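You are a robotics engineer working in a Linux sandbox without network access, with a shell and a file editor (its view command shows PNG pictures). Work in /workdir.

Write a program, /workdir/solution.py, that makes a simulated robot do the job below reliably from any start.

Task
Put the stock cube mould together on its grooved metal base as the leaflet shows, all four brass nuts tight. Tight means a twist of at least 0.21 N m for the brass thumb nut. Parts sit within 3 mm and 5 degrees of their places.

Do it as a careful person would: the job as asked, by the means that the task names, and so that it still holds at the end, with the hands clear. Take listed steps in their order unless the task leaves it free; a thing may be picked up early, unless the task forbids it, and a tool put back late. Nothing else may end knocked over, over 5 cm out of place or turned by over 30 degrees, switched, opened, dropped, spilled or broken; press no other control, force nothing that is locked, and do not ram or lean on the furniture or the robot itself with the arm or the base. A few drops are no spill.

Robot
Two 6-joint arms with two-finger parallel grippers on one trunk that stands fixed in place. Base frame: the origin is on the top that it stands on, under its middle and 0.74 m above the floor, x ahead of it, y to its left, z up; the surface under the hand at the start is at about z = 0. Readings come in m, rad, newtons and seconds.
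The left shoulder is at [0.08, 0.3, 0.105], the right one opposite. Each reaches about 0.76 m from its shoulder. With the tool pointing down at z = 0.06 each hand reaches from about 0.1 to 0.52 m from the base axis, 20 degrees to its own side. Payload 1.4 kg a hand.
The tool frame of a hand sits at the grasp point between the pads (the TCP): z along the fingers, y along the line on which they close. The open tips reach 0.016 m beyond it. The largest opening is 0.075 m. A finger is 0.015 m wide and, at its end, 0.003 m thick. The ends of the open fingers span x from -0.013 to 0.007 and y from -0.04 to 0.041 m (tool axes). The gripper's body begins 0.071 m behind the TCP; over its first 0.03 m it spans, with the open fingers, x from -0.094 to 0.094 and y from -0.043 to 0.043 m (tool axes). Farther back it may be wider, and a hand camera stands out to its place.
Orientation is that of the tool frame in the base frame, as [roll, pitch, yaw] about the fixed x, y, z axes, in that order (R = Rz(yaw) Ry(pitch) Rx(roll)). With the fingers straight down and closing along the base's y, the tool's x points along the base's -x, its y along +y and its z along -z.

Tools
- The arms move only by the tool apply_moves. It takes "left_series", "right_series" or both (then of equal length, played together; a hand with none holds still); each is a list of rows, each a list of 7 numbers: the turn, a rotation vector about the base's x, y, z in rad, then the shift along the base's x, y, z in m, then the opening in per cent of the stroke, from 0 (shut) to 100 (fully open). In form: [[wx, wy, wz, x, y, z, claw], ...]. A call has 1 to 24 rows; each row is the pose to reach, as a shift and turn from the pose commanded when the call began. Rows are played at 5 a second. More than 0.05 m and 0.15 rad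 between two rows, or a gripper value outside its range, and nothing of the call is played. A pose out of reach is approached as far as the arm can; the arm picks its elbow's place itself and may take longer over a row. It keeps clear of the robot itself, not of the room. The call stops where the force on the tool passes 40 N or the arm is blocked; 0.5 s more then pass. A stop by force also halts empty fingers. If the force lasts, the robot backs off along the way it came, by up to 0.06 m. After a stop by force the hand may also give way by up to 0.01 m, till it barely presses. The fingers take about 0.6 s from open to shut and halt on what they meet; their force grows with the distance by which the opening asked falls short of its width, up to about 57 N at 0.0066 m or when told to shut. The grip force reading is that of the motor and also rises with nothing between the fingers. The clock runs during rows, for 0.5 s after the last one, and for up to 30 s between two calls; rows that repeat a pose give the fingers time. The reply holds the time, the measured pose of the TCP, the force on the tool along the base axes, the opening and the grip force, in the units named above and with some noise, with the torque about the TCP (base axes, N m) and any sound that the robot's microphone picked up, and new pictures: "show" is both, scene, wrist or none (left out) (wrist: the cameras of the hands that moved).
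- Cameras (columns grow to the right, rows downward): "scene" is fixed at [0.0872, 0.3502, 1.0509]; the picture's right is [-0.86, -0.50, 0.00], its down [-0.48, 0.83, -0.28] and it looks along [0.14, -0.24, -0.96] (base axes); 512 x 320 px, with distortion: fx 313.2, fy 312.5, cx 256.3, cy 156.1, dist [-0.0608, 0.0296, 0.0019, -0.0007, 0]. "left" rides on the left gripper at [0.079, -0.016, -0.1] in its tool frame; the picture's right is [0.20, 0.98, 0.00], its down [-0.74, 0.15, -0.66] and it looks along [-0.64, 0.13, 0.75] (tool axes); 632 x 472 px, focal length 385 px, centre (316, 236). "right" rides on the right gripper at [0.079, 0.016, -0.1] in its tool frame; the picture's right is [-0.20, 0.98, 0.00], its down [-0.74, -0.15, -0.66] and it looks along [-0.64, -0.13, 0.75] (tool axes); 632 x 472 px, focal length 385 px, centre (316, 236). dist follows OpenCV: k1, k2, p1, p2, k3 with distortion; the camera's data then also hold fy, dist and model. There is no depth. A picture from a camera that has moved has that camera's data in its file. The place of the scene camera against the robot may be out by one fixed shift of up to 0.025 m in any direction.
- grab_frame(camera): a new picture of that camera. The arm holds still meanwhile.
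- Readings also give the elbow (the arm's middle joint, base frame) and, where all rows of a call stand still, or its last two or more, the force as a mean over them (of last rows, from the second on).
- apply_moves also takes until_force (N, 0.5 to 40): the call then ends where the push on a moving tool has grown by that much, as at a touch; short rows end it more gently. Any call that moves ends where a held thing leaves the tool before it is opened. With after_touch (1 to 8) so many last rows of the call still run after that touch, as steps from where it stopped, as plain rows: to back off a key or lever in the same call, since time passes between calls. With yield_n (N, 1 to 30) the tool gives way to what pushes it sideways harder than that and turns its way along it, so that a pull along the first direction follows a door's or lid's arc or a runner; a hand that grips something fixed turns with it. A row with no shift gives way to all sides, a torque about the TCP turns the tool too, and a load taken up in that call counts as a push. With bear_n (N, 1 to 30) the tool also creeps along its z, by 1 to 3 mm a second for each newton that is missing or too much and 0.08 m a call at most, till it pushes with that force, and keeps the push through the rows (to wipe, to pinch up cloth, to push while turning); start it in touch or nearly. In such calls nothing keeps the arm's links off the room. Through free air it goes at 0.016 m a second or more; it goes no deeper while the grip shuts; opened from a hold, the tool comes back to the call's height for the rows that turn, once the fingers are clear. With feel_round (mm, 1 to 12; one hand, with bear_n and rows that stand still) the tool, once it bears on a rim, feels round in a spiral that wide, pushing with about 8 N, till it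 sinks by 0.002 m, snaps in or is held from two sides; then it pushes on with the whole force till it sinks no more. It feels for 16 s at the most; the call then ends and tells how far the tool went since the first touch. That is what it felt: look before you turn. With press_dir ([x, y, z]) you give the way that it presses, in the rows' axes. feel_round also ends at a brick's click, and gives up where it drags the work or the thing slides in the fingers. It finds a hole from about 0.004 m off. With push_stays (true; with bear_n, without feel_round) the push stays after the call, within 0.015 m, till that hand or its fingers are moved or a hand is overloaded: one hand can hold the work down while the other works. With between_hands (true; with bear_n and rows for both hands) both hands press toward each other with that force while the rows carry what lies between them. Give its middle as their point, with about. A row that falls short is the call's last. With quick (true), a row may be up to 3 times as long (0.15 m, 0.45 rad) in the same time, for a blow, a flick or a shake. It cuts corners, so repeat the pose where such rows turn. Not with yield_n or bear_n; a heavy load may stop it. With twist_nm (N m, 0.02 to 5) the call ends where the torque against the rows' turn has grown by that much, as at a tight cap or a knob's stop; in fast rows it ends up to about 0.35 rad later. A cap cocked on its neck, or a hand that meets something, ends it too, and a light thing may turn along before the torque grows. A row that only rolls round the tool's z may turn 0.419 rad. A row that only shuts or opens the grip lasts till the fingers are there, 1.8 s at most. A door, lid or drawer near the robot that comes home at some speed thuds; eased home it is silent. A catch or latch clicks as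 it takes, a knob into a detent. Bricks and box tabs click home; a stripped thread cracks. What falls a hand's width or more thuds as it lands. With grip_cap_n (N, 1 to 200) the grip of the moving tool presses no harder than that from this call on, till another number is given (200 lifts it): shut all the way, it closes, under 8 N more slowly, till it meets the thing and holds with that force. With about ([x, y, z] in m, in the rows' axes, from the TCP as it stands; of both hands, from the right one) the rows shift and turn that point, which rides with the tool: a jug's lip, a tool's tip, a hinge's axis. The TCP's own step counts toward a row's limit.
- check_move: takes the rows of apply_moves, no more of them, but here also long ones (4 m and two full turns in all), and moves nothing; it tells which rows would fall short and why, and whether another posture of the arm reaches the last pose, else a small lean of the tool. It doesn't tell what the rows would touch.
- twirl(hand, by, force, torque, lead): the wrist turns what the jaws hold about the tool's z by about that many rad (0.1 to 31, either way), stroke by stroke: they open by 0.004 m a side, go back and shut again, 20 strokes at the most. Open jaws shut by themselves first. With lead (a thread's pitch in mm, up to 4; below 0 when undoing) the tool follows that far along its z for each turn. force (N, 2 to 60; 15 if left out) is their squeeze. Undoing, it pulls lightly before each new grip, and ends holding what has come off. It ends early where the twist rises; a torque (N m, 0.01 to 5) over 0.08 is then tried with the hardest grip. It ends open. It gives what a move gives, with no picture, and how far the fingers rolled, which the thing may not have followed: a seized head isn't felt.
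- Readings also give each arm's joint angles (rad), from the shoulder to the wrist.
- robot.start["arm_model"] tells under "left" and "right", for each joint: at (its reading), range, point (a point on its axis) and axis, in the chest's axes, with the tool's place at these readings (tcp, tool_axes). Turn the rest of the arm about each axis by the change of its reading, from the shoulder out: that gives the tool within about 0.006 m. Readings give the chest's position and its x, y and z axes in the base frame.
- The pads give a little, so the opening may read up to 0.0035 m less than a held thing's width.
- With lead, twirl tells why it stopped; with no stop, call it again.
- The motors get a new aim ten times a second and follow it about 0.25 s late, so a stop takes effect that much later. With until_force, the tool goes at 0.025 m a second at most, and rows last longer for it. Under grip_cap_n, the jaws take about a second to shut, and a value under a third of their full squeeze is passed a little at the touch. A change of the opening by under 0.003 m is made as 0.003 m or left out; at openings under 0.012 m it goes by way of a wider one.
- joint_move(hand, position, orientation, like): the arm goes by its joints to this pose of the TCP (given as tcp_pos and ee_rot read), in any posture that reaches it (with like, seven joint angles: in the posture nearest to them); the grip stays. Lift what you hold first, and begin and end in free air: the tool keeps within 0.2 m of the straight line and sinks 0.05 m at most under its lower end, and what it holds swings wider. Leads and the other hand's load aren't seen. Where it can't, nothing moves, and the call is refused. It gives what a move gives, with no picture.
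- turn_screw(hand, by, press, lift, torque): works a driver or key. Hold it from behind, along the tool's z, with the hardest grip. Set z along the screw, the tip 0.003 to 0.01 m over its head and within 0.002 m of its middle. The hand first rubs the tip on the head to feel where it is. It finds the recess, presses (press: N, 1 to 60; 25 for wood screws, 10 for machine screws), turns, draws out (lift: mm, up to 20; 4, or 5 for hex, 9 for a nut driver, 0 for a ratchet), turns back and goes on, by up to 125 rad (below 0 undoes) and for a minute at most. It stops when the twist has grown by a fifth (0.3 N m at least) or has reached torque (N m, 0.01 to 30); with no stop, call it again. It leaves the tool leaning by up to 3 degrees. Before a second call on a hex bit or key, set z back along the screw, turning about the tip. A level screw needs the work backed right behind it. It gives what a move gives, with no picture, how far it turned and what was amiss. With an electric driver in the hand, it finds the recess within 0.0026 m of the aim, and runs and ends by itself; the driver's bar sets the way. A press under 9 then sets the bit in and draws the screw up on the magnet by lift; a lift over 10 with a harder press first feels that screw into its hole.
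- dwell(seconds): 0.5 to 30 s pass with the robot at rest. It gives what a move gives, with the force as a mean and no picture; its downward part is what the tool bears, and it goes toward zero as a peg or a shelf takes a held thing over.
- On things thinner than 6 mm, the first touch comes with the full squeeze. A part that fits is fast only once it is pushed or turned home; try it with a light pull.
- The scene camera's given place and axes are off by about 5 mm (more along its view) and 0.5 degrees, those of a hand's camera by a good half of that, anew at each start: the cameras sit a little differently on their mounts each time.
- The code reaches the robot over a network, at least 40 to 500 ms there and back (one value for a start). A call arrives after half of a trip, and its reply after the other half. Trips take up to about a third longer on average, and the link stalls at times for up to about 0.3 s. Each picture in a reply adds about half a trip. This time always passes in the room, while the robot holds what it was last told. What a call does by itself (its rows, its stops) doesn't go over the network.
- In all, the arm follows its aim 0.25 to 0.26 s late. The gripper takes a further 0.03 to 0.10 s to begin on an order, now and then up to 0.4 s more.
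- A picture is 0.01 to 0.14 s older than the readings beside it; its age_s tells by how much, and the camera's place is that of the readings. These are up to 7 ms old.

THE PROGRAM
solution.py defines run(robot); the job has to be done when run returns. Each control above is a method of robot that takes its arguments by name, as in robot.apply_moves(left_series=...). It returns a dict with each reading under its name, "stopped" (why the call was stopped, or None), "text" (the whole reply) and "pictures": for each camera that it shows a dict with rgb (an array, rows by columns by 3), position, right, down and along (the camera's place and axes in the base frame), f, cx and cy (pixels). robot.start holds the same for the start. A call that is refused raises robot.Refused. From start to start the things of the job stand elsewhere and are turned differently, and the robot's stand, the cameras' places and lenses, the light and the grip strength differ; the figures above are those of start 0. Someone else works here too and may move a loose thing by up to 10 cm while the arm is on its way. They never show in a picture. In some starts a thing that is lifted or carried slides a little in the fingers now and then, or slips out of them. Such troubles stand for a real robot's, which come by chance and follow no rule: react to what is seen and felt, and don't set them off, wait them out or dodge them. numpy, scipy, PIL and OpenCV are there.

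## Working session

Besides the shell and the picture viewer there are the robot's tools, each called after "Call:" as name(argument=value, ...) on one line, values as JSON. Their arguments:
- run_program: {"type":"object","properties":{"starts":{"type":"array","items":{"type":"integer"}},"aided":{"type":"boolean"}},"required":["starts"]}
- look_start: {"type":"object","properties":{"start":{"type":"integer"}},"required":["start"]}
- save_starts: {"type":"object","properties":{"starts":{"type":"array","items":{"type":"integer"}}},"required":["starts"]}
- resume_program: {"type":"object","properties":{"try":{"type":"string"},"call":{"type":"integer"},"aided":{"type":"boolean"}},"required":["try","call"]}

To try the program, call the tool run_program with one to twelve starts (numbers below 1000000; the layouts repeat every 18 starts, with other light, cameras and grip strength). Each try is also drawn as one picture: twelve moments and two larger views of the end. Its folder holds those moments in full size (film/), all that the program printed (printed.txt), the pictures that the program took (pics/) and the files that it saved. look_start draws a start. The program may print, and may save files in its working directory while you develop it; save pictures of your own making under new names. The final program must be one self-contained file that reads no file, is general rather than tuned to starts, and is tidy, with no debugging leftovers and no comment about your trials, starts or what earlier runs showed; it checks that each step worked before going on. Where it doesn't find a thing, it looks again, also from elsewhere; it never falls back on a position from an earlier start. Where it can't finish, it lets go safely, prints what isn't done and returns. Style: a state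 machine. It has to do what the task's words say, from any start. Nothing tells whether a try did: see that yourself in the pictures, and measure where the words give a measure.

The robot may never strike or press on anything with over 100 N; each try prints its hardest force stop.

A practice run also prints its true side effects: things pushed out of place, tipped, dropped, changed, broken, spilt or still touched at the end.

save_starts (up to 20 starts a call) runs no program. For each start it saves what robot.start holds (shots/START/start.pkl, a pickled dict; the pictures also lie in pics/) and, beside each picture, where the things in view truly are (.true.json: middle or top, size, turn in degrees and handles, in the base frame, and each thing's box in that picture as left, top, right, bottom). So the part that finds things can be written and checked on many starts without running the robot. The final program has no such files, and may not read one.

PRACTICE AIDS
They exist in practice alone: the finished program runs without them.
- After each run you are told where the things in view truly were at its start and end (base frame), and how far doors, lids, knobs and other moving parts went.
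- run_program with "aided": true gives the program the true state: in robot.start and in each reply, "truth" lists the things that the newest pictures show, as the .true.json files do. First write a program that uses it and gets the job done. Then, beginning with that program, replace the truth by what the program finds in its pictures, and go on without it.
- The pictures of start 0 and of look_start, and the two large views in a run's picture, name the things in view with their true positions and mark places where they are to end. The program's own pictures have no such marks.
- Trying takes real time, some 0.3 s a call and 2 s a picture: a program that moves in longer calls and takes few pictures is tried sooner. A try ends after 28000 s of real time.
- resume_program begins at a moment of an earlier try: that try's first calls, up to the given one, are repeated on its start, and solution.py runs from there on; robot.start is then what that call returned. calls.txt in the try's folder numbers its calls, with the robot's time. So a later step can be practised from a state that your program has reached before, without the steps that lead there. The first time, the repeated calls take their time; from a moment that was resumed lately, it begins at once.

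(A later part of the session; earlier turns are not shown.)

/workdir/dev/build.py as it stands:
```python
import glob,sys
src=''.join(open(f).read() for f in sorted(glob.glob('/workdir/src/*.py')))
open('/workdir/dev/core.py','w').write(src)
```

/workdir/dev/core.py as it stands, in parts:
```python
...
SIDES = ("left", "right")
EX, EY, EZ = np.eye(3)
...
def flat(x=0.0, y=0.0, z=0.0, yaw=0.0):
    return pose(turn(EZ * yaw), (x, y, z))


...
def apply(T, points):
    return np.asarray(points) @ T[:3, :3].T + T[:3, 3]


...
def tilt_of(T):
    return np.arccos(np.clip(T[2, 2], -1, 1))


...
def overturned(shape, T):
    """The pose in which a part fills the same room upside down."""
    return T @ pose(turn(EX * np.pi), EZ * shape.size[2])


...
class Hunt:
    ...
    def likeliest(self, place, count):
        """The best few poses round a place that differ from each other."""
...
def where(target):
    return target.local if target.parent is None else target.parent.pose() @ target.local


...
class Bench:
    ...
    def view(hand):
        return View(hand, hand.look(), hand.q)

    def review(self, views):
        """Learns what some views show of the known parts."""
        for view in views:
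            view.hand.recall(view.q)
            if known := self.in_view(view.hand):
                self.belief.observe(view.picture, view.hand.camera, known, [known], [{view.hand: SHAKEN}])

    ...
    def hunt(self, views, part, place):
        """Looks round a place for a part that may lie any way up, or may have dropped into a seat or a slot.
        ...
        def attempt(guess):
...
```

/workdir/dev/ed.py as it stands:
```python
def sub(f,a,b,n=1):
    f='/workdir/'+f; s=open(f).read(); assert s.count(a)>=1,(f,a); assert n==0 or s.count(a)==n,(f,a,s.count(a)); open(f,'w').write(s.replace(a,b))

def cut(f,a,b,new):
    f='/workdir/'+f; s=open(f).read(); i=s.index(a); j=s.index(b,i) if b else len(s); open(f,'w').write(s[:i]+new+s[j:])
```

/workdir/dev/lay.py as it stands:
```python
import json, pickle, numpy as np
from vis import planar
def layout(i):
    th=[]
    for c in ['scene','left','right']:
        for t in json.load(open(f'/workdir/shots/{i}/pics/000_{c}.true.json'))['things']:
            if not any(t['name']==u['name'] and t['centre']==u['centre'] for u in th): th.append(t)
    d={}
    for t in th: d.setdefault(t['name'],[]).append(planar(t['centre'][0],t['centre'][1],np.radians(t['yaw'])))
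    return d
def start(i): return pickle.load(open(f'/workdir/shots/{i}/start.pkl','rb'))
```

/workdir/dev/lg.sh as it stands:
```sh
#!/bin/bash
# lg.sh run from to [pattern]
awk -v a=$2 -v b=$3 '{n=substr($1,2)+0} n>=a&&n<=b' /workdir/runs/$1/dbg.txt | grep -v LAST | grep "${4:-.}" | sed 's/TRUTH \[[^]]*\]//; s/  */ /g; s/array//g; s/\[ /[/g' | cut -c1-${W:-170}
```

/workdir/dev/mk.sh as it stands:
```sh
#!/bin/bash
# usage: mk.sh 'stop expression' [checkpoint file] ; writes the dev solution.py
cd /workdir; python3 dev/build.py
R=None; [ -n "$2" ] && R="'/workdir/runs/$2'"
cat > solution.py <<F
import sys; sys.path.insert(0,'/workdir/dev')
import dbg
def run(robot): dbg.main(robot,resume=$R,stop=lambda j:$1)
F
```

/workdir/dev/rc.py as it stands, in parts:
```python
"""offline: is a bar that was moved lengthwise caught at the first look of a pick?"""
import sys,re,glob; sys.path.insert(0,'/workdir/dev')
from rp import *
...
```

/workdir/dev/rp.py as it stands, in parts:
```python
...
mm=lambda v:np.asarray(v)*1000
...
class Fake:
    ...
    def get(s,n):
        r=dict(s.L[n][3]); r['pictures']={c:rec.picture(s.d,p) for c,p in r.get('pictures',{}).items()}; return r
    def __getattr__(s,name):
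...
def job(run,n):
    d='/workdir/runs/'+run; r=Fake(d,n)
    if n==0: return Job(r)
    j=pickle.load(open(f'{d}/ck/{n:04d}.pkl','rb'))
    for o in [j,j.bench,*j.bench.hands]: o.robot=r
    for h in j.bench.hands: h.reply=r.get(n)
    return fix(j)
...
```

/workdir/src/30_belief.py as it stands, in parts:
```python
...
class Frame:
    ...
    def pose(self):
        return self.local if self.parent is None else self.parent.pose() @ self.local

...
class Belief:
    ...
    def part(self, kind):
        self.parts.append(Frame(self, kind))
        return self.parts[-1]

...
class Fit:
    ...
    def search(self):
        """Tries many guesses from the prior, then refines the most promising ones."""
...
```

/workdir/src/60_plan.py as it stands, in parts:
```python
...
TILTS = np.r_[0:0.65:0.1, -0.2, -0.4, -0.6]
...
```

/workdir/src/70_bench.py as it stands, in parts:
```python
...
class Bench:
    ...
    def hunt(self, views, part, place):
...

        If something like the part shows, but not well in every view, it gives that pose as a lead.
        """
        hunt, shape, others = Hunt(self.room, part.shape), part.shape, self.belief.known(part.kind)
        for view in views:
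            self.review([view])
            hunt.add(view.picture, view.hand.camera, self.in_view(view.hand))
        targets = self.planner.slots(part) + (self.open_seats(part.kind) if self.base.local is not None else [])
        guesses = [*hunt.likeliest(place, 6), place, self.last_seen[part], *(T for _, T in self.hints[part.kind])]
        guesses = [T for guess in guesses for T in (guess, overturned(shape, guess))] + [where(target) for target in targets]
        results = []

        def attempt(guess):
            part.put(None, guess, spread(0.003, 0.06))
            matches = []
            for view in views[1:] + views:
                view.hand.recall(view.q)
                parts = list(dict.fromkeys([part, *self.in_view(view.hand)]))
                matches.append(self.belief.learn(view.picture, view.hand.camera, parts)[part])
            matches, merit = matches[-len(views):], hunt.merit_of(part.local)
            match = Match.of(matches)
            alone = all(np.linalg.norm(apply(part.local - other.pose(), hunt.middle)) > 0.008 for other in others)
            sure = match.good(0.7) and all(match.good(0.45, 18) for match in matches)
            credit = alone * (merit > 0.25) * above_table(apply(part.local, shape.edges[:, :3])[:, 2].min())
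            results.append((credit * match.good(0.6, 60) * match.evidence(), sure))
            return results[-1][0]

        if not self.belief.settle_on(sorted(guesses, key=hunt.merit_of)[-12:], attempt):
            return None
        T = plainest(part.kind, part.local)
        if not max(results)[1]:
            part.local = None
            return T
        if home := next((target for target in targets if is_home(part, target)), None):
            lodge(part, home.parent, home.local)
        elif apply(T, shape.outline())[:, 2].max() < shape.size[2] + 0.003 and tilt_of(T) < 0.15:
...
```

```bash
cd /workdir && cat > dev/rh.py <<'EOF'
"""offline: replays the hunts of a run on its own pictures. rh.py run"""
import sys,re,glob; sys.path.insert(0,'/workdir/dev')
from rp import *
run=sys.argv[1]; only=[int(a) for a in sys.argv[2:]]; ck=None
for l in open(f'/workdir/runs/{run}/dbg.txt'):
    if m:=re.search(r'^\[(\d+)\] STATE search',l): ck=int(m[1])
    m=re.search(r'^\[(\d+)\] HUNT [a-z ]*#(\d+) \[([^]]*)\]',l)
    if not m or only and int(m[1]) not in only: continue
    j=job(run,ck); b=j.bench; r=j.robot; n=int(m[1]); part=b.belief.parts[int(m[2])]; place=flat(*np.array(m[3].split(),float)/1000)
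    ns=[k for k in range(ck,n+1) if set(r.L[k][3].get('pictures') or ())&set(SIDES)][-3:]; views=[]
    for k in ns:
        rep=r.get(k); h=b.hands[SIDES.index(next(iter(rep['pictures'])))]; r.n=k-1; views.append(b.view(h))
    b.review(views); c=[]; so=b.belief.settle_on
    def settle_on(options,attempt,least=0.0):
        def a(o):
            v=attempt(o); c.append((round(v),round(tilt_of(part.local),1),round(1000*apply(part.local,part.shape.edges[:,:3])[:,2].min(),1))); return v
        return so(options,a,least)
    b.belief.settle_on=settle_on
    lead=b.hunt(views,part,place)
    d=lambda T:f'{mm(apply(T,EZ*part.shape.size[2]/2))} tilt {tilt_of(T):.1f}'
    print(run,n,part.kind,'NEW',d(part.pose()) if part.local is not None else 'lead '+d(lead) if lead is not None else None,[tuple(map(float,x)) for x in sorted(c)[::-1][:4]])
    print('      OLD',re.sub(r' +',' ',l[m.end():].strip())[:200],flush=True)
EOF
export OMP_NUM_THREADS=1; (python3 dev/rh.py 027_start195 604 616 694 717 718 719 720 721 722 723 > /tmp/o1; python3 dev/rh.py 027_start187 >> /tmp/o1;  python3 dev/rh.py 027_start190 >> /tmp/o1; python3 dev/rh.py 025_start115 >> /tmp/o1) 2>&1 & (python3 dev/rh.py 025_start121; python3 dev/rh.py 025_start123) > /tmp/o2 2>&1; wait; cat /tmp/o1 /tmp/o2
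```

```text
027_start195 604 nut NEW lead [ 115.7 -249.7    8.3] tilt 3.1 [(65.0, 3.1, 0.1), (64.0, 3.1, 0.3), (42.0, 0.0, -3.7), (42.0, 0.0, -3.8)]
      OLD 7s False
027_start195 616 nut NEW lead [ 115.4 -251.     8.5] tilt 3.1 [(65.0, 3.1, 0.3), (63.0, 3.1, -0.1), (46.0, 0.1, -2.9), (0.0, 3.1, 99.2)]
      OLD 7s False
027_start195 694 nut NEW [ 115.  -249.1    8.4] tilt 3.1 [(101.0, 3.1, 0.3), (100.0, 3.1, 0.6), (66.0, 0.0, -4.0), (64.0, 0.0, -4.3)]
      OLD 7s ('mid [ 115.6 -250.6 8. ] x [-91.2 40.9 0. ] z [ 0. 0. 100.]', None, True, '')
027_start187 171 cross slat NEW [519.7  -4.1  20.9] tilt 0.0 [(129.0, 0.1, 6.6), (126.0, 0.1, 6.0), (115.0, 0.3, 7.0), (0.0, 3.1, 6.4)]
      OLD 14s ('mid [518. 0.6 20.9] x [96.3 26.8 -0.3] z [-3.9 14.9 98.8]', None, False, 'TRUTH [0.511, 0.016, 0.021] inbase [-222.2 94.6 21. ] yaw 17.0 tilt 11 [0.007, 0.035]')
027_start187 393 cross slat NEW [ 397.8 -160.4   34.1] tilt 0.0 [(157.0, 0.0, 19.9), (155.0, 0.0, 20.0), (46.0, 0.8, 25.4), (0.0, 2.5, 36.3)]
      OLD 19s ('mid [ 397.8 -160.4 34.1] x [-99. 14.1 -0. ] z [ -0. 0. 100.]', 'base', False, 'TRUTH [0.394, -0.149, 0.034] inbase [-44.2 -1.4 34. ] yaw -6.0 tilt 0 [0.02, 0.048]')
027_start190 250 cross slat NEW lead [457.5 217.2  41.3] tilt 1.4 [(40.0, 1.4, 21.9), (37.0, 1.7, 21.4), (25.0, 0.2, 13.4), (24.0, 0.3, 10.8)]
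      OLD 13s ('mid [ 381.6 -136.7 47.5] x [ 98.3 -18.2 -0.6] z [ 0.3 -1.4 100. ]', None, False, 'TRUTH [0.365, -0.136, 0.048] inbase [44.5 -6.1 48. ] yaw -12.0 tilt 0 [0.034, 0.062]')
025_start115 104 bar NEW [ 290.3 -424.7   11.8] tilt 1.5 [(272.0, 1.6, -0.9), (220.0, 1.6, 1.8), (202.0, 1.6, 1.1), (180.0, 1.6, 1.1)]
      OLD 26s ('mid [ 290.3 -424.5 11.9] x [-26.5 96.4 0.5] z [96.4 26.4 3. ]', None, False, 'TRUTH [0.295, -0.416, 0.012] inbase [232.9 -67.1 12. ] yaw -73.0 tilt 90 [0.0, 0.024]')
025_start115 135 bar NEW [ 268.1 -191.    17.5] tilt 0.3 [(220.0, 0.3, -1.0), (142.0, 2.8, -1.2), (121.0, 0.3, 0.5), (112.0, 0.6, 0.2)]
      OLD 32s ('mid [ 267.2 -191.3 18.1] x [ 23.4 -96.8 9.6] z [-28.3 2.7 95.9]', None, False, 'TRUTH [0.265, -0.184, 0.018] inbase [ 6.3 -125.2 18. ] yaw -75.0 tilt 165 [0.0, 0.036]')
025_start121 54 nut NEW [161.  -36.7   8. ] tilt 0.0 [(91.0, 0.0, -0.5), (62.0, 0.0, 2.2), (42.0, 3.1, 6.2), (0.0, 3.1, 1.4)]
      OLD 40s ('mid [161.1 -36.8 8. ] x [12.6 99.2 0. ] z [ 0. 0. 100.]', None, True, '')
025_start121 85 nut NEW [388.7  -1.5   9.2] tilt 3.1 [(98.0, 3.1, 0.5), (52.0, 0.1, -4.5), (0.0, 3.1, -0.2), (0.0, 2.6, 1.7)]
      OLD 18s ('mid [390.3 -0.7 8.2] x [-77. -63.7 -2.9] z [ 2.2 1.8 -100. ]', None, False, 'TRUTH [0.393, -0.003, 0.008] inbase [171.9 -64.2 8. ] yaw -143.0 tilt 180 [0.0, 0.016]')
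025_start121 157 nut NEW [144.5 -57.   12.7] tilt 1.0 [(107.0, 1.0, 0.3), (100.0, 0.0, 0.1), (91.0, 0.0, -0.7), (90.0, 3.1, -0.2)]
      OLD 53s ('mid [144.4 -57. 12.6] x [-24. 47.7 -84.6] z [-38. 75.5 53.4]', None, False, 'TRUTH [0.147, -0.058, 0.013] inbase [ -69.7 -136.2 13. ] yaw -38.0 tilt 56 [-0.006, 0.031]')
025_start121 167 nut NEW None [(0.0, 3.1, 4.6), (0.0, 3.1, 2.1), (0.0, 0.0, 73.0), (0.0, 0.0, 73.0)]
      OLD 72s False
025_start121 176 nut NEW [  19.9 -177.4    8. ] tilt 0.0 [(118.0, 0.0, 0.9), (100.0, 3.1, 0.7), (100.0, 1.0, 0.3), (84.0, 3.1, 5.8)]
      OLD 33s ('mid [ 19.6 -178.7 8. ] x [-4.6 99.9 0. ] z [ 0. 0. 100.]', None, True, 'TRUTH [0.021, -0.178, 0.008] inbase [-187. -264.7 8. ] yaw 179.0 tilt 0 [0.0, 0.016]')
025_start121 186 nut NEW [ 257.2 -102.9    8.5] tilt 3.1 [(104.0, 3.1, -0.2), (77.0, 0.1, -0.2), (72.0, 0.9, 0.9), (47.0, 0.1, -0.7)]
      OLD 55s ('mid [ 257.3 -102.9 8.8] x [15.6 98.5 -7.5] z [ -1.2 -7.4 -99.7]', None, False, '')
025_start121 199 nut NEW [ 257.  -102.4    8.4] tilt 3.1 [(108.0, 3.1, 0.1), (108.0, 3.1, -0.1), (31.0, 0.2, -0.7), (0.0, 2.9, 1.9)]
      OLD 51s ('mid [168. -31. 8.] x [-19.5 -98.1 0. ] z [ 0. 0. 100.]', None, True, 'TRUTH [0.147, -0.058, 0.013] inbase [ -69.7 -136.2 13. ] yaw -38.0 tilt 56 [-0.006, 0.031]')
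025_start123 62 nut NEW [246.5  19.3   9.2] tilt 3.1 [(101.0, 3.1, 0.9), (54.0, 0.0, -4.5), (0.0, 3.1, -1.3), (0.0, 2.4, 134.6)]
      OLD 72s ('mid [247.1 19.7 8. ] x [-99.3 11.5 0. ] z [ 0. 0. 100.]', None, True, '')
025_start123 90 nut NEW lead [141.8 181.3   9.5] tilt 3.1 [(65.0, 3.1, 0.7), (45.0, 3.1, 4.5), (30.0, 0.4, -1.0), (27.0, 0.0, 5.4)]
      OLD 42s ('mid [142.5 173.1 8. ] x [-100. -0.1 0. ] z [ 0. 0. 100.]', None, True, '')
025_start123 152 nut NEW [249.8  95.5   9.2] tilt 3.1 [(107.0, 3.1, 0.8), (77.0, 3.1, 1.2), (58.0, 0.0, -4.3), (55.0, 0.0, -4.0)]
      OLD 58s ('mid [249.9 95.3 9.1] x [-76. 64.9 -2.5] z [ 1.9 -1.6 -100. ]', None, False, 'TRUTH [0.248, 0.085, 0.008] inbase [ 25. -120. 8.] yaw -62.0 tilt 180 [0.0, 0.016]')
025_start123 158 nut NEW [249.5  95.4   9.1] tilt 3.1 [(103.0, 3.1, 0.3), (62.0, 3.1, 0.7), (54.0, 0.1, -4.7), (40.0, 0.0, -4.0)]
      OLD 57s ('mid [170.9 28.3 8. ] x [39.6 91.8 0. ] z [ 0. 0. 100.]', None, True, '')
025_start123 165 nut NEW [137.2 177.3   8.7] tilt 3.1 [(101.0, 3.1, -0.1), (52.0, 0.0, -4.8), (0.0, 3.1, 39.8), (0.0, 3.1, -1.1)]
      OLD 21s ('mid [137.3 176.3 8.7] x [-100. 1.7 -1.9] z [ 1.9 -0. -100. ]', None, False, '')
025_start123 171 nut NEW [526.1 195.6  14.2] tilt 1.6 [(102.0, 1.6, 0.3), (95.0, 1.5, -1.0), (73.0, 2.4, 1.1), (67.0, 0.9, -0.0)]
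      OLD 99s ('mid [522.9 194.6 16.1] x [-78.8 0.9 -61.5] z [ 61.5 -0.7 -78.8]', None, False, 'TRUTH [0.52, 0.18, 0.014] inbase [-70. 152. 14.] yaw 110.0 tilt 90 [-0.001, 0.029]')
```

```bash
cd /workdir && W=220 dev/lg.sh 027_start190 226 251
```

```text
[226] trace [-0.6 -0.3 -3.9 1.3 7.9 2.7] F [1.4 -2.6 2.7] T [50. 20. -10.] inbase [44.7 -7.1 48. ] yaw -12.0 tilt 0 [0.034, 0.062] 
[227] step [-1.1 -0.4 -3.6 2. 6.9 -1.8] F [1. -1.2 4.4] T [-40. 0. -10.] inbase [44.7 -7.1 48. ] yaw -12.0 tilt 0 [0.034, 0.062] 
[228] obs l OK b909:0.78 c35:0.87 | b909:0.78 c37:0.79 0.6s F [0.5 -1.2 4.5] op 4.0
[228] rel [0.8 0. 8.7 -1.2 -5.8 0.4] inbase [44.7 -7.1 48. ] yaw -12.0 tilt 0 [0.034, 0.062]
[229] trace [0. -0.2 -3.7 5.7 4.8 2.2] F [0.4 -0.8 0.3] T [0. 10. 10.] inbase [44.7 -7.1 48. ] yaw -12.0 tilt 0 [0.034, 0.062] 
[230] step [-0.1 -0.1 -3.9 6.1 4.5 0. ] F [1.1 -1. 5.3] T [40. 60. 30.] inbase [44.7 -7.1 48. ] yaw -12.0 tilt 0 [0.034, 0.062] 
[231] obs l OK b916:0.78 c37:0.83 | b916:0.78 c37:0.83 0.5s F [0.6 -1.2 4.5] op 4.0
[231] rel [0.6 -0.1 8.6 -6.3 -5.4 -0.5] inbase [44.7 -7.1 48. ] yaw -12.0 tilt 0 [0.034, 0.062]
[232] trace [-0.6 0.1 -3.3 6.7 5. 2.9] F [1.3 -3.6 2.5] T [-10. -20. 20.] inbase [44.5 -6.1 48. ] yaw -12.0 tilt 0 [0.034, 0.062] 
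[233] step [-0.9 0.3 -3.5 6.5 4.8 -0.5] F [0. 1.3 1.9] T [-70. 0. -50.] inbase [44.5 -6.1 48. ] yaw -12.0 tilt 0 [0.034, 0.062] 
[234] obs l OK b908:0.78 c36:0.81 | b908:0.78 c37:0.79 0.9s F [0.1 1.8 0.4] op 4.0
[234] rel [1.7 0. 8.7 -5.5 -8.4 0.3] inbase [44.5 -6.1 48. ] yaw -12.0 tilt 0 [0.034, 0.062]
[235] obs l OK b910:0.78 c37:0.82 | b909:0.78 c37:0.81 0.5s F [-0.7 1.7 1.4] op 4.0
[235] rel [1.7 0. 8.7 -5.7 -8.4 0.2] inbase [44.5 -6.1 48. ] yaw -12.0 tilt 0 [0.034, 0.062]
[235] SETBACK the cross slat doesn't go home
[235] STATE recover 727s
[235] STATE release 727s
[237] open 0.016 -> 0.016 0.0 F [0. 1. 0.8] T [40. 0. -30.]
[238] go [0.3 0.4 1. -5. -3.3 -0.8] F [-1.6 4.6 -1.7]
[238] STATE inspect 733s
[239] obs l OK b1171:0.78 c123:0.86 | b1172:0.78 c123:0.86 0.8s F [-1.8 3.7 -0.9] op 16.0
[239] SETBACK the cross slat isn't where it was
[239] STATE recover 735s
[239] FORGET cross slat#18 [385.3 -137.3 29.1]
[240] go [0. 0.3 2. 18.4 9.8 -1.1] F [3.5 -7.5 2.3]
[240] STATE choose 736s
[240] STATE search 736s
[242] travel left [0.3 0.9 -2.6 -204. 42.8 1.9]
[245] travel right [1.2 -1.9 2.6 -4.9 -13.4 -15.3]
[247] travel right [-2.8 2. -3.7 -0.9 16.3 21.4]
[249] travel right [3.8 -0. 3. 13.8 -6.4 -10.3]
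[250] obs r OK b1405:0.81 0.2s F [-1.5 -2.1 -1.6] op 74.8
[250] obs r OK b1445:0.82 0.1s F [-1.5 -2.1 -1.6] op 74.8
[250] obs r OK b1490:0.82 0.1s F [-1.5 -2.1 -1.6] op 74.8
[250] obs r OK b1405:0.81 0.1s F [-1.5 -2.1 -1.6] op 74.8
[250] obs r OK b1445:0.83 0.1s F [-1.5 -2.1 -1.6] op 74.8
[250] obs r OK b1492:0.83 0.1s F [-1.5 -2.1 -1.6] op 74.8
[250] cand 0.00 merit 0.21 0:0.00 109:0.64 0:0.00 mid [447.8 159.7 32. ] x [-23.4 -92.6 29.7] z [-5.4 -29.3 -95.5]
[250] cand 171.96 merit 0.31 158:0.78 142:0.79 163:0.89 mid [381.6 -136.7 47.5] x [98.3 -18.2 -0.6] z [0.3 -1.4 100. ]
[250] cand 171.52 merit 0.31 158:0.78 141:0.79 163:0.88 mid [381.6 -136.7 47.5] x [98.3 -18.2 -0.6] z [0.3 -1.4 100. ]
[250] cand 0.00 merit 0.28 0:0.00 106:0.57 0:0.00 mid [499.3 197.3 33.1] x [7. 99.6 -4.8] z [99.1 -7.5 -11.1]
[250] cand 0.00 merit 0.34 0:0.00 56:0.67 0:0.00 mid [474.9 237.8 41.7] x [-41.3 91. -2.6] z [-86.5 -38.3 32.5]
[250] cand 25.52 merit 0.41 0:0.00 92:0.73 0:0.00 mid [486.3 177.9 39.2] x [66.5 -74.5 4.5] z [73. 63.7 -24.6]
[250] cand 32.01 merit 0.43 19:0.24 111:0.77 0:0.00 mid [485.1 152.1 28.4] x [-89.2 45.2 -1. ] z [18.3 38.2 90.6]
[250] cand 0.00 merit 0.26 0:0.00 79:0.57 0:0.00 mid [473.4 237.4 37.6] x [-40.2 91.6 -0. ] z [86.7 38.1 -32.2]
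[250] cand 0.00 merit 0.45 0:0.00 51:0.70 0:0.00 mid [486.6 177.6 39. ] x [66.4 -74.7 3.5] z [-72.6 -63.3 26.9]
[250] cand 26.19 merit 0.45 12:0.62 98:0.70 0:0.00 mid [450.5 155.4 30.9] x [86.1 -50.8 2.2] z [3.9 10.9 99.3]
[250] cand 0.00 merit 0.44 0:0.00 83:0.50 0:0.00 mid [495.9 198.7 29.2] x [10.1 99.5 -0.7] z [-98.9 10.1 10.4]
[250] cand 26.16 merit 0.51 0:0.00 106:0.70 0:0.00 mid [447.3 159.8 31.9] x [-26. -91.8 29.8] z [6.5 29.2 95.4]
[250] HUNT cross slat#18 [385.3 -137.3] 13s ('mid [381.6 -136.7 47.5] x [98.3 -18.2 -0.6] z [0.3 -1.4 100. ]', None, False, ' inbase [44.5 -6.1 48. ] yaw -12.0 tilt 0 [0.034, 0.062]')
[250] STATE choose 770s
[250] STATE consider 770s
[250] PLAN (1.18, 'right', 'cross slat#18', 'tilt', 0.1, ([-2., 0., 19.]), 'seat', '', '', ([-45., 0., 20.])) 0.1s
[250] STATE pick 770s
[251] travel right [0. 1.3 -0.3 -3.8 1.2 7.7]
```

```bash
cd /workdir && cat > /tmp/t3.py <<'EOF'
import re,glob,numpy as np
for f in sorted(glob.glob('/workdir/runs/02[2-7]*/dbg.txt')):
    c=[]
    for l in open(f):
        if ' cand ' in l and 'merit' in l:
            w=l.split(); ms=[tuple(map(float,x.split(':'))) for x in w[5:w.index('mid')]]; n=sum(a for a,b in ms); e=sum(a*b for a,b in ms)/max(n,1)
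            mid=np.array(re.search(r'mid \[([^]]*)\]',l)[1].split(),float)
            if e>.66 and all(a>=18 and b>=.45 for a,b in ms) and float(w[4])<.36: c.append((float(w[4]),int(n),round(e,2),mid))
        elif ' HUNT ' in l:
            m=re.search(r'mid \[([^]]*)\]',l); t='TRUTH' in l
            for x in c[:3]: print(f.split('/')[-2],l.split()[0],re.search(r'HUNT ([a-z ]*)',l)[1],x[:3],x[3],'chosen' if m and np.linalg.norm(np.array(m[1].split(),float)-x[3])<5 else 'other' if m else 'none',t)
            c=[]
EOF
python3 /tmp/t3.py
```

```text
025_start109 [139] long slat (0.3, 517, 0.69) [250.8 415.5  25.9] chosen True
025_start109 [205] long slat (0.3, 460, 0.69) [254.3 415.5  24.7] chosen True
025_start109 [220] long slat (0.35, 461, 0.7) [253.4 415.5  25.4] chosen True
025_start109 [281] long slat (0.3, 438, 0.72) [252.9 415.2  25.2] chosen True
025_start109 [281] long slat (0.29, 445, 0.74) [252.4 416.2  25.1] chosen True
025_start110 [325] cross slat (0.31, 388, 0.76) [389.3 -22.9  35.7] chosen True
025_start111 [246] nut (0.07, 200, 0.86) [ 172.2 -228.     8.1] other True
025_start112 [164] cross slat (0.34, 434, 0.7) [445.  112.4  20.9] chosen True
025_start114 [141] long slat (0.32, 481, 0.79) [223.7 -32.2  25.1] other True
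027_start187 [171] cross slat (0.32, 400, 0.78) [ 5.186e+02 -4.000e-01  2.090e+01] chosen True
027_start187 [393] cross slat (0.34, 396, 0.85) [ 397.6 -160.2   34. ] chosen True
027_start190 [250] cross slat (0.31, 463, 0.82) [ 381.6 -136.7   47.5] chosen True
027_start190 [250] cross slat (0.31, 462, 0.82) [ 381.6 -136.7   47.5] chosen True
```

```bash
cd /workdir && cat > /tmp/e.py <<'EOF'
import sys; sys.path.insert(0,'/workdir/dev')
from ed import *
sub('src/70_bench.py','''        guesses = [*hunt.likeliest(place, 6), place, self.last_seen[part], *(T for _, T in self.hints[part.kind])]
        guesses = [T for guess in guesses for T in (guess, overturned(shape, guess))] + [where(target) for target in targets]
''','''        guesses = [*hunt.likeliest(place, 6), place, *(T for _, T in self.hints[part.kind])]
        guesses = sorted((T for guess in guesses for T in (guess, overturned(shape, guess))), key=hunt.merit_of)[-11:]
        guesses += [self.last_seen[part], *sorted(map(where, targets), key=hunt.merit_of)[-2:]]
''')
sub('src/70_bench.py','self.belief.settle_on(sorted(guesses, key=hunt.merit_of)[-12:], attempt)','self.belief.settle_on(guesses, attempt)')
sub('src/70_bench.py','(merit > 0.25)','(merit > 0.2)')
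EOF
python3 /tmp/e.py && python3 dev/build.py && export OMP_NUM_THREADS=1 && (python3 dev/rh.py 027_start190; python3 dev/rh.py 027_start187; python3 dev/rh.py 027_start195 536 543 580 586 593 628) & (sleep 3; OMP_NUM_THREADS=1 python3 /workdir/dev/rh.py 025_start109 > /tmp/o2 2>&1); wait; cat /tmp/o2
```

```text
027_start190 250 cross slat NEW [ 381.6 -136.7   47.5] tilt 0.0 [(172.0, 0.0, 33.1), (40.0, 1.4, 21.9), (37.0, 1.7, 21.4), (24.0, 0.3, 10.8)]
      OLD 13s ('mid [ 381.6 -136.7 47.5] x [ 98.3 -18.2 -0.6] z [ 0.3 -1.4 100. ]', None, False, 'TRUTH [0.365, -0.136, 0.048] inbase [44.5 -6.1 48. ] yaw -12.0 tilt 0 [0.034, 0.062]')
027_start187 171 cross slat NEW [519.7  -4.1  20.9] tilt 0.0 [(131.0, 0.1, 6.6), (126.0, 0.1, 6.0), (122.0, 0.3, 6.8), (0.0, 3.0, 6.5)]
      OLD 14s ('mid [518. 0.6 20.9] x [96.3 26.8 -0.3] z [-3.9 14.9 98.8]', None, False, 'TRUTH [0.511, 0.016, 0.021] inbase [-222.2 94.6 21. ] yaw 17.0 tilt 11 [0.007, 0.035]')
027_start187 393 cross slat NEW [ 397.8 -160.4   34.1] tilt 0.0 [(157.0, 0.0, 19.9), (156.0, 0.0, 20.0), (50.0, 0.8, 25.2), (0.0, 2.5, 36.4)]
      OLD 19s ('mid [ 397.8 -160.4 34.1] x [-99. 14.1 -0. ] z [ -0. 0. 100.]', 'base', False, 'TRUTH [0.394, -0.149, 0.034] inbase [-44.2 -1.4 34. ] yaw -6.0 tilt 0 [0.02, 0.048]')
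027_start195 536 nut NEW None [(0.0, 3.1, -0.1), (0.0, 2.7, 56.6), (0.0, 2.7, 33.5), (0.0, 1.6, 33.8)]
      OLD 8s False
027_start195 543 nut NEW lead [352.6  98.3  78.8] tilt 0.6 [(11.0, 0.6, 67.7), (0.0, 2.6, 58.7), (0.0, 2.5, 66.9), (0.0, 2.5, 60.3)]
      OLD 19s False
027_start195 580 nut NEW None [(0.0, 3.1, 5.7), (0.0, 3.1, -0.3), (0.0, 3.0, 8.9), (0.0, 2.7, 12.9)]
      OLD 9s False
027_start195 586 nut NEW None [(0.0, 3.1, 0.0), (0.0, 0.0, 99.8), (0.0, 0.0, 72.9), (0.0, 0.0, 72.9)]
      OLD 13s False
027_start195 593 nut NEW None [(0.0, 3.1, -0.2), (0.0, 0.0, 100.3), (0.0, 0.0, 72.9), (0.0, 0.0, 72.9)]
      OLD 6s False
027_start195 628 nut NEW lead [293.2  95.8  57.8] tilt 1.1 [(16.0, 1.1, 44.8), (0.0, 2.7, 50.9), (0.0, 2.6, 73.9), (0.0, 2.0, 41.7)]
      OLD 9s False
Traceback (most recent call last):
  File "/workdir/dev/rh.py", line 9, in <module>
    j=job(run,ck); b=j.bench; r=j.robot; n=int(m[1]); part=b.belief.parts[int(m[2])]; place=flat(*np.array(m[3].split(),float)/1000)
  File "/workdir/dev/rp.py", line 25, in job
    j=pickle.load(open(f'{d}/ck/{n:04d}.pkl','rb'))
                  ~~~~^^^^^^^^^^^^^^^^^^^^^^^^^^^^
FileNotFoundError: [Errno 2] No such file or directory: '/workdir/runs/025_start109/ck/0047.pkl'
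```

```bash
cd /workdir && export OMP_NUM_THREADS=1; (timeout 500 python3 dev/smoke.py 0 | tail -5; python3 dev/unused.py) & timeout 560 python3 dev/pd.py 0 > /tmp/o2 2>&1; wait; cat /tmp/o2; awk 'length>132' dev/core.py
```

```text
The mould is together and its four nuts are tight.
623 calls
never read ['_']
attrs never read []
long lines [(1476, 134)]
0 21s [371. 114.] lL4.0>_ lL1.9 lR1.6 lL1.3>_ cL2.7 cL2.1 cL3.1 cL1.1>_
2 18s [382.  56.] lL2.0 lL1.9 lL3.1 lL2.7 cL0.7>_ cL0.8>_ cL0.2>_ cL4.7
4 28s [381. -75.] lR5.7 lL1.5 lL2.2 lL2.2 cL0.6>_ cL4.1>_ cR5.0> cL2.6
6 23s [ 388. -183.] lL2.1 lL2.1 lR2.5> lR3.4> cR0.9>_ cR3.6 cL2.1 cR5.0>
8 16s [307.  84.] lL1.7 lL3.1 lL2.4 lL2.4 cL2.4 cL3.1 cL2.3 cL2.6
10 29s [381. -94.] lR1.2 lL1.4 lR1.9 lR2.0 cL2.0 cR5.2> cL2.8 cR5.5>
12 20s [388. -10.] lR4.7 lL1.5 lL2.4 lR2.9 cL5.7 cL3.3 cR4.2> cL2.7
14 16s [302. 179.] lL5.9 lL4.3 lL2.2 lL3.7 cL1.3>_ cL0.4>_ cL2.1>_ cL1.4>_
16 30s [397. -79.] lR4.7 lL1.3 lR2.6 lR2.8 cL2.2 cR3.7> cL2.0 cR1.0>_
    return [Grip(tips @ flat(place + advance * tilt), tilt, width, opening, cost + max(tilt_cost * tilt, -2 * tilt) + 12 * abs(place))
```

```bash
cd /workdir && cat > /tmp/e.py <<'EOF'
import sys; sys.path.insert(0,'/workdir/dev')
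from ed import *
sub('src/60_plan.py','''tilt, width, opening, cost + max(tilt_cost * tilt, -2 * tilt) + 12 * abs(place))
            for place in places for tilt in TILTS]''','''tilt, width, opening,
                 cost + max(tilt_cost * tilt, -2 * tilt) + 12 * abs(place)) for place in places for tilt in TILTS]''')
EOF
python3 /tmp/e.py; dev/mk.sh "False"; cat solution.py
```

```text
import sys; sys.path.insert(0,'/workdir/dev')
import dbg
def run(robot): dbg.main(robot,resume=None,stop=lambda j:False)
```

Call:
run_program(starts=[195,220,222,223,224,226,232,233], aided=true)

```text
start 195: the program ran to its end; ended at 1768 s after 975 calls; force stops 0; side effects: none; picture: runs/028_start195/film.png
truly, at the start (base frame, m): mould base middle [0.368, 0.11, 0.039], turned -90.0 degrees; long slat middle [0.231, 0.359, 0.025], turned -74.0 degrees; long slat middle [0.26, 0.367, 0.025], turned -74.0 degrees; long slat middle [0.288, 0.376, 0.025], turned -74.0 degrees; long slat middle [0.317, 0.384, 0.025], turned -74.0 degrees; cross slat middle [0.46, 0.457, 0.021], turned 13.0 degrees; cross slat middle [0.467, 0.426, 0.021], turned 13.0 degrees; cross slat middle [0.474, 0.395, 0.021], turned 13.0 degrees; cross slat middle [0.481, 0.364, 0.021], turned 13.0 degrees; cross slat middle [0.488, 0.333, 0.021], turned 13.0 degrees; cross slat middle [0.495, 0.302, 0.021], turned 13.0 degrees; mould lid middle [0.461, -0.136, 0.018], turned 90.0 degrees; clamp bar middle [0.349, -0.125, 0.006], turned -92.0 degrees; clamp bar middle [0.302, -0.15, 0.006], turned -90.0 degrees; brass thumb nut middle [0.508, 0.089, 0.008], turned 10.0 degrees; brass thumb nut middle [0.173, 0.005, 0.008], turned -64.0 degrees
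truly, at the end (base frame, m): mould base middle [0.368, 0.11, 0.039], turned -90.0 degrees; mould lid middle [0.368, 0.108, 0.058], turned 90.0 degrees; clamp bar middle [0.367, 0.05, 0.06], turned 0.0 degrees; clamp bar middle [0.367, 0.169, 0.06], turned 0.0 degrees; brass thumb nut middle [0.448, 0.17, 0.074], turned 45.0 degrees; brass thumb nut middle [0.448, 0.05, 0.074], turned -43.0 degrees; brass thumb nut middle [0.288, 0.05, 0.074], turned -180.0 degrees; brass thumb nut middle [0.288, 0.17, 0.074], turned 5.0 degrees; handle post middle [0.193, -0.59, 0.056], turned -90.0 degrees; thumb knob middle [0.133, -0.59, 0.023], turned -90.0 degrees; peg board middle [0.163, -0.59, 0.015], turned -90.0 degrees; sesame oil cruet middle [0.123, -0.672, 0.044], turned -90.0 degrees; pepper shaker middle [0.196, -0.672, 0.038], turned -90.0 degrees; salt shaker middle [0.123, -0.745, 0.038], turned -90.0 degrees; slat holder middle [0.273, 0.371, 0.008], turned -74.0 degrees; rice vinegar cruet middle [0.196, -0.745, 0.044], turned -90.0 degrees
carry: left arm: stopped in row 4 (left hand): the held thing left the tool; the commanded pose is now the measured one
The mould is together and its four nuts are tight.

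start 220: the program ran to its end; ended at 1911 s after 1106 calls; force stops 0; side effects: none; picture: runs/028_start220/film.png
truly, at the start (base frame, m): mould base middle [0.381, -0.075, 0.039], turned -96.0 degrees; long slat middle [0.21, 0.207, 0.025], turned -103.0 degrees; long slat middle [0.239, 0.2, 0.025], turned -103.0 degrees; long slat middle [0.268, 0.194, 0.025], turned -103.0 degrees; long slat middle [0.297, 0.187, 0.025], turned -103.0 degrees; cross slat middle [0.434, 0.276, 0.021], turned 4.0 degrees; cross slat middle [0.436, 0.244, 0.021], turned 4.0 degrees; cross slat middle [0.438, 0.213, 0.021], turned 4.0 degrees; cross slat middle [0.44, 0.181, 0.021], turned 4.0 degrees; cross slat middle [0.442, 0.149, 0.021], turned 4.0 degrees; cross slat middle [0.444, 0.117, 0.021], turned 4.0 degrees; mould lid middle [0.436, -0.331, 0.018], turned -75.0 degrees; clamp bar middle [0.237, -0.338, 0.006], turned -87.0 degrees; clamp bar middle [0.3, -0.368, 0.006], turned -85.0 degrees; brass thumb nut middle [0.097, -0.433, 0.008], turned 80.0 degrees; brass thumb nut middle [0.188, -0.097, 0.008], turned 27.0 degrees
truly, at the end (base frame, m): mould base middle [0.381, -0.075, 0.039], turned -95.0 degrees; mould lid middle [0.38, -0.076, 0.058], turned 84.0 degrees; clamp bar middle [0.387, -0.016, 0.06], turned -6.0 degrees; clamp bar middle [0.375, -0.135, 0.06], turned -5.0 degrees; brass thumb nut middle [0.308, -0.007, 0.074], turned 134.0 degrees; brass thumb nut middle [0.296, -0.127, 0.074], turned 19.0 degrees; handle post middle [0.193, -0.79, 0.056], turned -90.0 degrees; thumb knob middle [0.133, -0.79, 0.023], turned -90.0 degrees; peg board middle [0.163, -0.79, 0.015], turned -90.0 degrees; sesame oil cruet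 middle [0.123, -0.872, 0.044], turned -90.0 degrees; slat holder middle [0.249, 0.195, 0.008], turned -103.0 degrees; pepper shaker middle [0.196, -0.872, 0.038], turned -90.0 degrees
carry: right arm: stopped in row 14 (right hand): the held thing left the tool; the commanded pose is now the measured one
pick: the nut isn't where it was
inspect: the nut isn't where it was
The mould is together and its four nuts are tight.

start 222: the program ran to its end; ended at 1757 s after 1057 calls; force stops 0; side effects: none; picture: runs/028_start222/film.png
truly, at the start (base frame, m): mould base middle [0.388, -0.183, 0.039], turned -89.0 degrees; long slat middle [0.138, -0.01, 0.025], turned -106.0 degrees; long slat middle [0.167, -0.018, 0.025], turned -106.0 degrees; long slat middle [0.196, -0.027, 0.025], turned -106.0 degrees; long slat middle [0.225, -0.035, 0.025], turned -106.0 degrees; cross slat middle [0.447, 0.17, 0.021], turned 5.0 degrees; cross slat middle [0.449, 0.139, 0.021], turned 5.0 degrees; cross slat middle [0.452, 0.107, 0.021], turned 5.0 degrees; cross slat middle [0.455, 0.075, 0.021], turned 5.0 degrees; cross slat middle [0.458, 0.044, 0.021], turned 5.0 degrees; cross slat middle [0.461, 0.012, 0.021], turned 5.0 degrees; mould lid middle [0.453, -0.435, 0.018], turned -90.0 degrees; clamp bar middle [0.338, -0.435, 0.006], turned -94.0 degrees; clamp bar middle [0.288, -0.452, 0.006], turned -92.0 degrees; brass thumb nut middle [0.232, -0.182, 0.008], turned -122.0 degrees; brass thumb nut middle [0.226, -0.435, 0.008], turned -44.0 degrees
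truly, at the end (base frame, m): mould base middle [0.387, -0.183, 0.039], turned -89.0 degrees; long slat middle [0.342, -0.184, 0.03], turned -89.0 degrees; long slat middle [0.372, -0.183, 0.03], turned -89.0 degrees; long slat middle [0.432, -0.183, 0.03], turned 90.0 degrees; long slat middle [0.402, -0.183, 0.03], turned -89.0 degrees; cross slat middle [0.387, -0.138, 0.034], turned -179.0 degrees; cross slat middle [0.387, -0.108, 0.034], turned 1.0 degrees; cross slat middle [0.387, -0.168, 0.034], turned 1.0 degrees; cross slat middle [0.387, -0.198, 0.034], turned 1.0 degrees; cross slat middle [0.388, -0.228, 0.034], turned 1.0 degrees; mould lid middle [0.388, -0.184, 0.059], turned 91.0 degrees; clamp bar middle [0.387, -0.244, 0.06], turned 1.0 degrees; clamp bar middle [0.387, -0.124, 0.06], turned 1.0 degrees; brass thumb nut middle [0.307, -0.124, 0.074], turned -175.0 degrees; brass thumb nut middle [0.308, -0.244, 0.074], turned 159.0 degrees; brass thumb nut middle [0.468, -0.243, 0.074], turned 173.0 degrees
inspect: the long slat isn't where it was
The mould is together and its four nuts are tight.

start 223: the program ran to its end; ended at 1840 s after 944 calls; force stops 0; side effects: none; picture: runs/028_start223/film.png
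truly, at the start (base frame, m): mould base middle [0.39, -0.193, 0.039], turned -97.0 degrees; long slat middle [0.16, 0.068, 0.025], turned -97.0 degrees; long slat middle [0.19, 0.065, 0.025], turned -97.0 degrees; long slat middle [0.22, 0.061, 0.025], turned -97.0 degrees; long slat middle [0.25, 0.058, 0.025], turned -97.0 degrees; cross slat middle [0.465, 0.166, 0.021], turned 17.0 degrees; cross slat middle [0.474, 0.136, 0.021], turned 17.0 degrees; cross slat middle [0.483, 0.105, 0.021], turned 17.0 degrees; cross slat middle [0.493, 0.075, 0.021], turned 17.0 degrees; cross slat middle [0.502, 0.045, 0.021], turned 17.0 degrees; cross slat middle [0.511, 0.014, 0.021], turned 17.0 degrees; mould lid middle [0.402, -0.46, 0.018], turned -81.0 degrees; clamp bar middle [0.154, -0.241, 0.006], turned -86.0 degrees; clamp bar middle [0.285, -0.441, 0.006], turned -90.0 degrees; brass thumb nut middle [0.224, -0.207, 0.008], turned 120.0 degrees; brass thumb nut middle [0.163, -0.44, 0.008], turned -103.0 degrees
truly, at the end (base frame, m): mould base middle [0.39, -0.193, 0.039], turned -97.0 degrees; long slat middle [0.345, -0.188, 0.03], turned -97.0 degrees; cross slat middle [0.395, -0.148, 0.034], turned -7.0 degrees; cross slat middle [0.391, -0.178, 0.034], turned -7.0 degrees; cross slat middle [0.388, -0.208, 0.034], turned -7.0 degrees; cross slat middle [0.385, -0.238, 0.034], turned -7.0 degrees; mould lid middle [0.39, -0.195, 0.058], turned 84.0 degrees; clamp bar middle [0.397, -0.134, 0.06], turned -7.0 degrees; clamp bar middle [0.383, -0.253, 0.06], turned -6.0 degrees; brass thumb nut middle [0.463, -0.262, 0.074], turned 59.0 degrees; brass thumb nut middle [0.477, -0.143, 0.074], turned -77.0 degrees; brass thumb nut middle [0.304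, -0.244, 0.074], turned -108.0 degrees; brass thumb nut middle [0.318, -0.125, 0.074], turned 148.0 degrees; handle post middle [0.193, -0.89, 0.056], turned -90.0 degrees; thumb knob middle [0.133, -0.89, 0.023], turned -90.0 degrees; peg board middle [0.163, -0.89, 0.015], turned -90.0 degrees
The mould is together and its four nuts are tight.

start 224: the program ran to its end; ended at 1891 s after 1074 calls; force stops 0; side effects: none; picture: runs/028_start224/film.png
truly, at the start (base frame, m): mould base middle [0.307, 0.084, 0.039], turned -87.0 degrees; long slat middle [0.155, 0.33, 0.025], turned -78.0 degrees; long slat middle [0.185, 0.336, 0.025], turned -78.0 degrees; long slat middle [0.214, 0.342, 0.025], turned -78.0 degrees; long slat middle [0.243, 0.348, 0.025], turned -78.0 degrees; cross slat middle [0.4, 0.402, 0.021], turned 11.0 degrees; cross slat middle [0.406, 0.371, 0.021], turned 11.0 degrees; cross slat middle [0.412, 0.34, 0.021], turned 11.0 degrees; cross slat middle [0.418, 0.309, 0.021], turned 11.0 degrees; cross slat middle [0.424, 0.277, 0.021], turned 11.0 degrees; cross slat middle [0.43, 0.246, 0.021], turned 11.0 degrees; mould lid middle [0.403, -0.185, 0.018], turned -90.0 degrees; clamp bar middle [0.303, -0.174, 0.006], turned -90.0 degrees; clamp bar middle [0.168, -0.162, 0.006], turned -9.0 degrees; brass thumb nut middle [0.239, -0.076, 0.008], turned -1.0 degrees; brass thumb nut middle [0.129, -0.245, 0.008], turned -67.0 degrees
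truly, at the end (base frame, m): mould base middle [0.307, 0.084, 0.039], turned -88.0 degrees; mould lid middle [0.307, 0.083, 0.059], turned -87.0 degrees; clamp bar middle [0.309, 0.023, 0.06], turned -178.0 degrees; clamp bar middle [0.305, 0.144, 0.06], turned 2.0 degrees; brass thumb nut middle [0.225, 0.14, 0.074], turned 79.0 degrees; brass thumb nut middle [0.384, 0.147, 0.074], turned -96.0 degrees; brass thumb nut middle [0.39, 0.028, 0.074], turned -70.0 degrees; brass thumb nut middle [0.23, 0.021, 0.074], turned -162.0 degrees; handle post middle [0.143, -0.64, 0.056], turned -90.0 degrees; thumb knob middle [0.083, -0.64, 0.023], turned -90.0 degrees; peg board middle [0.113, -0.64, 0.015], turned -90.0 degrees; pepper shaker middle [0.146, -0.722, 0.038], turned -90.0 degrees; slat holder middle [0.199, 0.339, 0.008], turned -79.0 degrees; sesame oil cruet middle [0.073, -0.722, 0.044], turned -90.0 degrees; rice vinegar cruet middle [0.146, -0.795, 0.044], turned -90.0 degrees; salt shaker middle [0.073, -0.795, 0.038], turned -90.0 degrees
search: a nut is still missing
The mould is together and its four nuts are tight.

start 226: the program ran to its end; ended at 2055 s after 1265 calls; force stops 0; side effects: none; picture: runs/028_start226/film.png
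truly, at the start (base frame, m): mould base middle [0.381, -0.094, 0.039], turned -103.0 degrees; long slat middle [0.22, 0.188, 0.025], turned -92.0 degrees; long slat middle [0.25, 0.187, 0.025], turned -92.0 degrees; long slat middle [0.28, 0.186, 0.025], turned -92.0 degrees; long slat middle [0.31, 0.186, 0.025], turned -92.0 degrees; cross slat middle [0.534, 0.257, 0.021], turned -26.0 degrees; cross slat middle [0.52, 0.229, 0.021], turned -26.0 degrees; cross slat middle [0.506, 0.2, 0.021], turned -26.0 degrees; cross slat middle [0.492, 0.171, 0.021], turned -26.0 degrees; cross slat middle [0.478, 0.143, 0.021], turned -26.0 degrees; cross slat middle [0.464, 0.114, 0.021], turned -26.0 degrees; mould lid middle [0.46, -0.367, 0.018], turned -88.0 degrees; clamp bar middle [0.352, -0.336, 0.006], turned -91.0 degrees; clamp bar middle [0.125, -0.471, 0.006], turned -116.0 degrees; brass thumb nut middle [0.337, -0.509, 0.008], turned -134.0 degrees; brass thumb nut middle [0.23, -0.129, 0.008], turned 83.0 degrees
truly, at the end (base frame, m): mould base middle [0.381, -0.094, 0.039], turned -103.0 degrees; mould lid middle [0.38, -0.095, 0.058], turned -103.0 degrees; clamp bar middle [0.368, -0.152, 0.06], turned -13.0 degrees; clamp bar middle [0.394, -0.034, 0.06], turned -13.0 degrees; brass thumb nut middle [0.317, -0.017, 0.074], turned -52.0 degrees; brass thumb nut middle [0.445, -0.17, 0.074], turned 60.0 degrees; brass thumb nut middle [0.289, -0.134, 0.074], turned -102.0 degrees; brass thumb nut middle [0.472, -0.053, 0.074], turned -103.0 degrees; handle post middle [0.193, -0.79, 0.056], turned -90.0 degrees; thumb knob middle [0.133, -0.79, 0.023], turned -90.0 degrees; peg board middle [0.163, -0.79, 0.015], turned -90.0 degrees; sesame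 oil cruet middle [0.123, -0.872, 0.044], turned -90.0 degrees; slat holder middle [0.264, 0.187, 0.008], turned -92.0 degrees; pepper shaker middle [0.196, -0.872, 0.038], turned -90.0 degrees
inspect: the cross slat isn't where it was
carry: right arm: stopped in row 4 (right hand): the held thing left the tool; the commanded pose is now the measured one
screw: right arm: stopped in row 4 (right hand): the held thing left the tool; the commanded pose is now the measured one
screw: right arm: stopped in row 4 (right hand): the held thing left the tool; the commanded pose is now the measured one
screw: right arm: stopped in row 7 (right hand): the held thing left the tool; the commanded pose is now the measured one
The mould is together and its four nuts are tight.

start 232: the program ran to its end; ended at 1835 s after 1109 calls; force stops 0; side effects: none; picture: runs/028_start232/film.png
truly, at the start (base frame, m): mould base middle [0.397, -0.079, 0.039], turned -92.0 degrees; long slat middle [0.137, 0.146, 0.025], turned -106.0 degrees; long slat middle [0.166, 0.138, 0.025], turned -106.0 degrees; long slat middle [0.195, 0.13, 0.025], turned -106.0 degrees; long slat middle [0.224, 0.122, 0.025], turned -106.0 degrees; cross slat middle [0.489, 0.263, 0.021], turned -17.0 degrees; cross slat middle [0.48, 0.232, 0.021], turned -17.0 degrees; cross slat middle [0.47, 0.202, 0.021], turned -17.0 degrees; cross slat middle [0.46, 0.172, 0.021], turned -17.0 degrees; cross slat middle [0.451, 0.141, 0.021], turned -17.0 degrees; cross slat middle [0.441, 0.111, 0.021], turned -17.0 degrees; mould lid middle [0.451, -0.315, 0.018], turned -90.0 degrees; clamp bar middle [0.322, -0.331, 0.006], turned -66.0 degrees; clamp bar middle [0.276, -0.516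, 0.006], turned -7.0 degrees; brass thumb nut middle [0.236, -0.301, 0.008], turned -68.0 degrees; brass thumb nut middle [0.217, -0.24, 0.008], turned 164.0 degrees
truly, at the end (base frame, m): mould base middle [0.397, -0.079, 0.039], turned -92.0 degrees; mould lid middle [0.397, -0.081, 0.058], turned 88.0 degrees; clamp bar middle [0.395, -0.14, 0.06], turned -2.0 degrees; clamp bar middle [0.398, -0.02, 0.06], turned -2.0 degrees; brass thumb nut middle [0.314, -0.137, 0.074], turned -48.0 degrees; brass thumb nut middle [0.319, -0.017, 0.074], turned -41.0 degrees; brass thumb nut middle [0.479, -0.022, 0.074], turned -57.0 degrees; handle post middle [0.193, -0.79, 0.056], turned -90.0 degrees; thumb knob middle [0.133, -0.79, 0.023], turned -90.0 degrees; peg board middle [0.163, -0.79, 0.015], turned -90.0 degrees; sesame oil cruet middle [0.123, -0.872, 0.044], turned -90.0 degrees; pepper shaker middle [0.196, -0.872, 0.038], turned -90.0 degrees; slat holder middle [0.178, 0.134, 0.008], turned -105.0 degrees
The mould is together and its four nuts are tight.

start 233: the program ran to its end; ended at 1699 s after 1032 calls; force stops 0; side effects: none; picture: runs/028_start233/film.png
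truly, at the start (base frame, m): mould base middle [0.399, -0.004, 0.039], turned -91.0 degrees; long slat middle [0.191, 0.238, 0.025], turned -87.0 degrees; long slat middle [0.221, 0.239, 0.025], turned -87.0 degrees; long slat middle [0.251, 0.241, 0.025], turned -87.0 degrees; long slat middle [0.281, 0.242, 0.025], turned -87.0 degrees; cross slat middle [0.462, 0.353, 0.021], turned -3.0 degrees; cross slat middle [0.46, 0.322, 0.021], turned -3.0 degrees; cross slat middle [0.459, 0.29, 0.021], turned -3.0 degrees; cross slat middle [0.457, 0.258, 0.021], turned -3.0 degrees; cross slat middle [0.455, 0.226, 0.021], turned -3.0 degrees; cross slat middle [0.454, 0.194, 0.021], turned -3.0 degrees; mould lid middle [0.44, -0.262, 0.018], turned -86.0 degrees; clamp bar middle [0.201, -0.369, 0.006], turned -125.0 degrees; clamp bar middle [0.272, 0.023, 0.006], turned -89.0 degrees; brass thumb nut middle [0.177, 0.05, 0.008], turned 85.0 degrees; brass thumb nut middle [0.164, -0.075, 0.008], turned 24.0 degrees
truly, at the end (base frame, m): mould base middle [0.399, -0.004, 0.039], turned -91.0 degrees; mould lid middle [0.399, -0.005, 0.058], turned -90.0 degrees; clamp bar middle [0.397, -0.064, 0.06], turned 179.0 degrees; clamp bar middle [0.399, 0.057, 0.06], turned -1.0 degrees; brass thumb nut middle [0.32, 0.058, 0.074], turned 60.0 degrees; brass thumb nut middle [0.478, -0.065, 0.074], turned -165.0 degrees; brass thumb nut middle [0.48, 0.055, 0.074], turned 178.0 degrees; brass thumb nut middle [0.318, -0.062, 0.074], turned 65.0 degrees; handle post middle [0.193, -0.69, 0.056], turned -90.0 degrees; thumb knob middle [0.133, -0.69, 0.023], turned -90.0 degrees; peg board middle [0.163, -0.69, 0.015], turned -90.0 degrees; sesame oil cruet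 middle [0.123, -0.772, 0.044], turned -90.0 degrees; pepper shaker middle [0.196, -0.772, 0.038], turned -90.0 degrees; slat holder middle [0.235, 0.24, 0.008], turned -87.0 degrees; salt shaker middle [0.123, -0.845, 0.038], turned -90.0 degrees; rice vinegar cruet middle [0.196, -0.845, 0.044], turned -90.0 degrees
The mould is together and its four nuts are tight.
```

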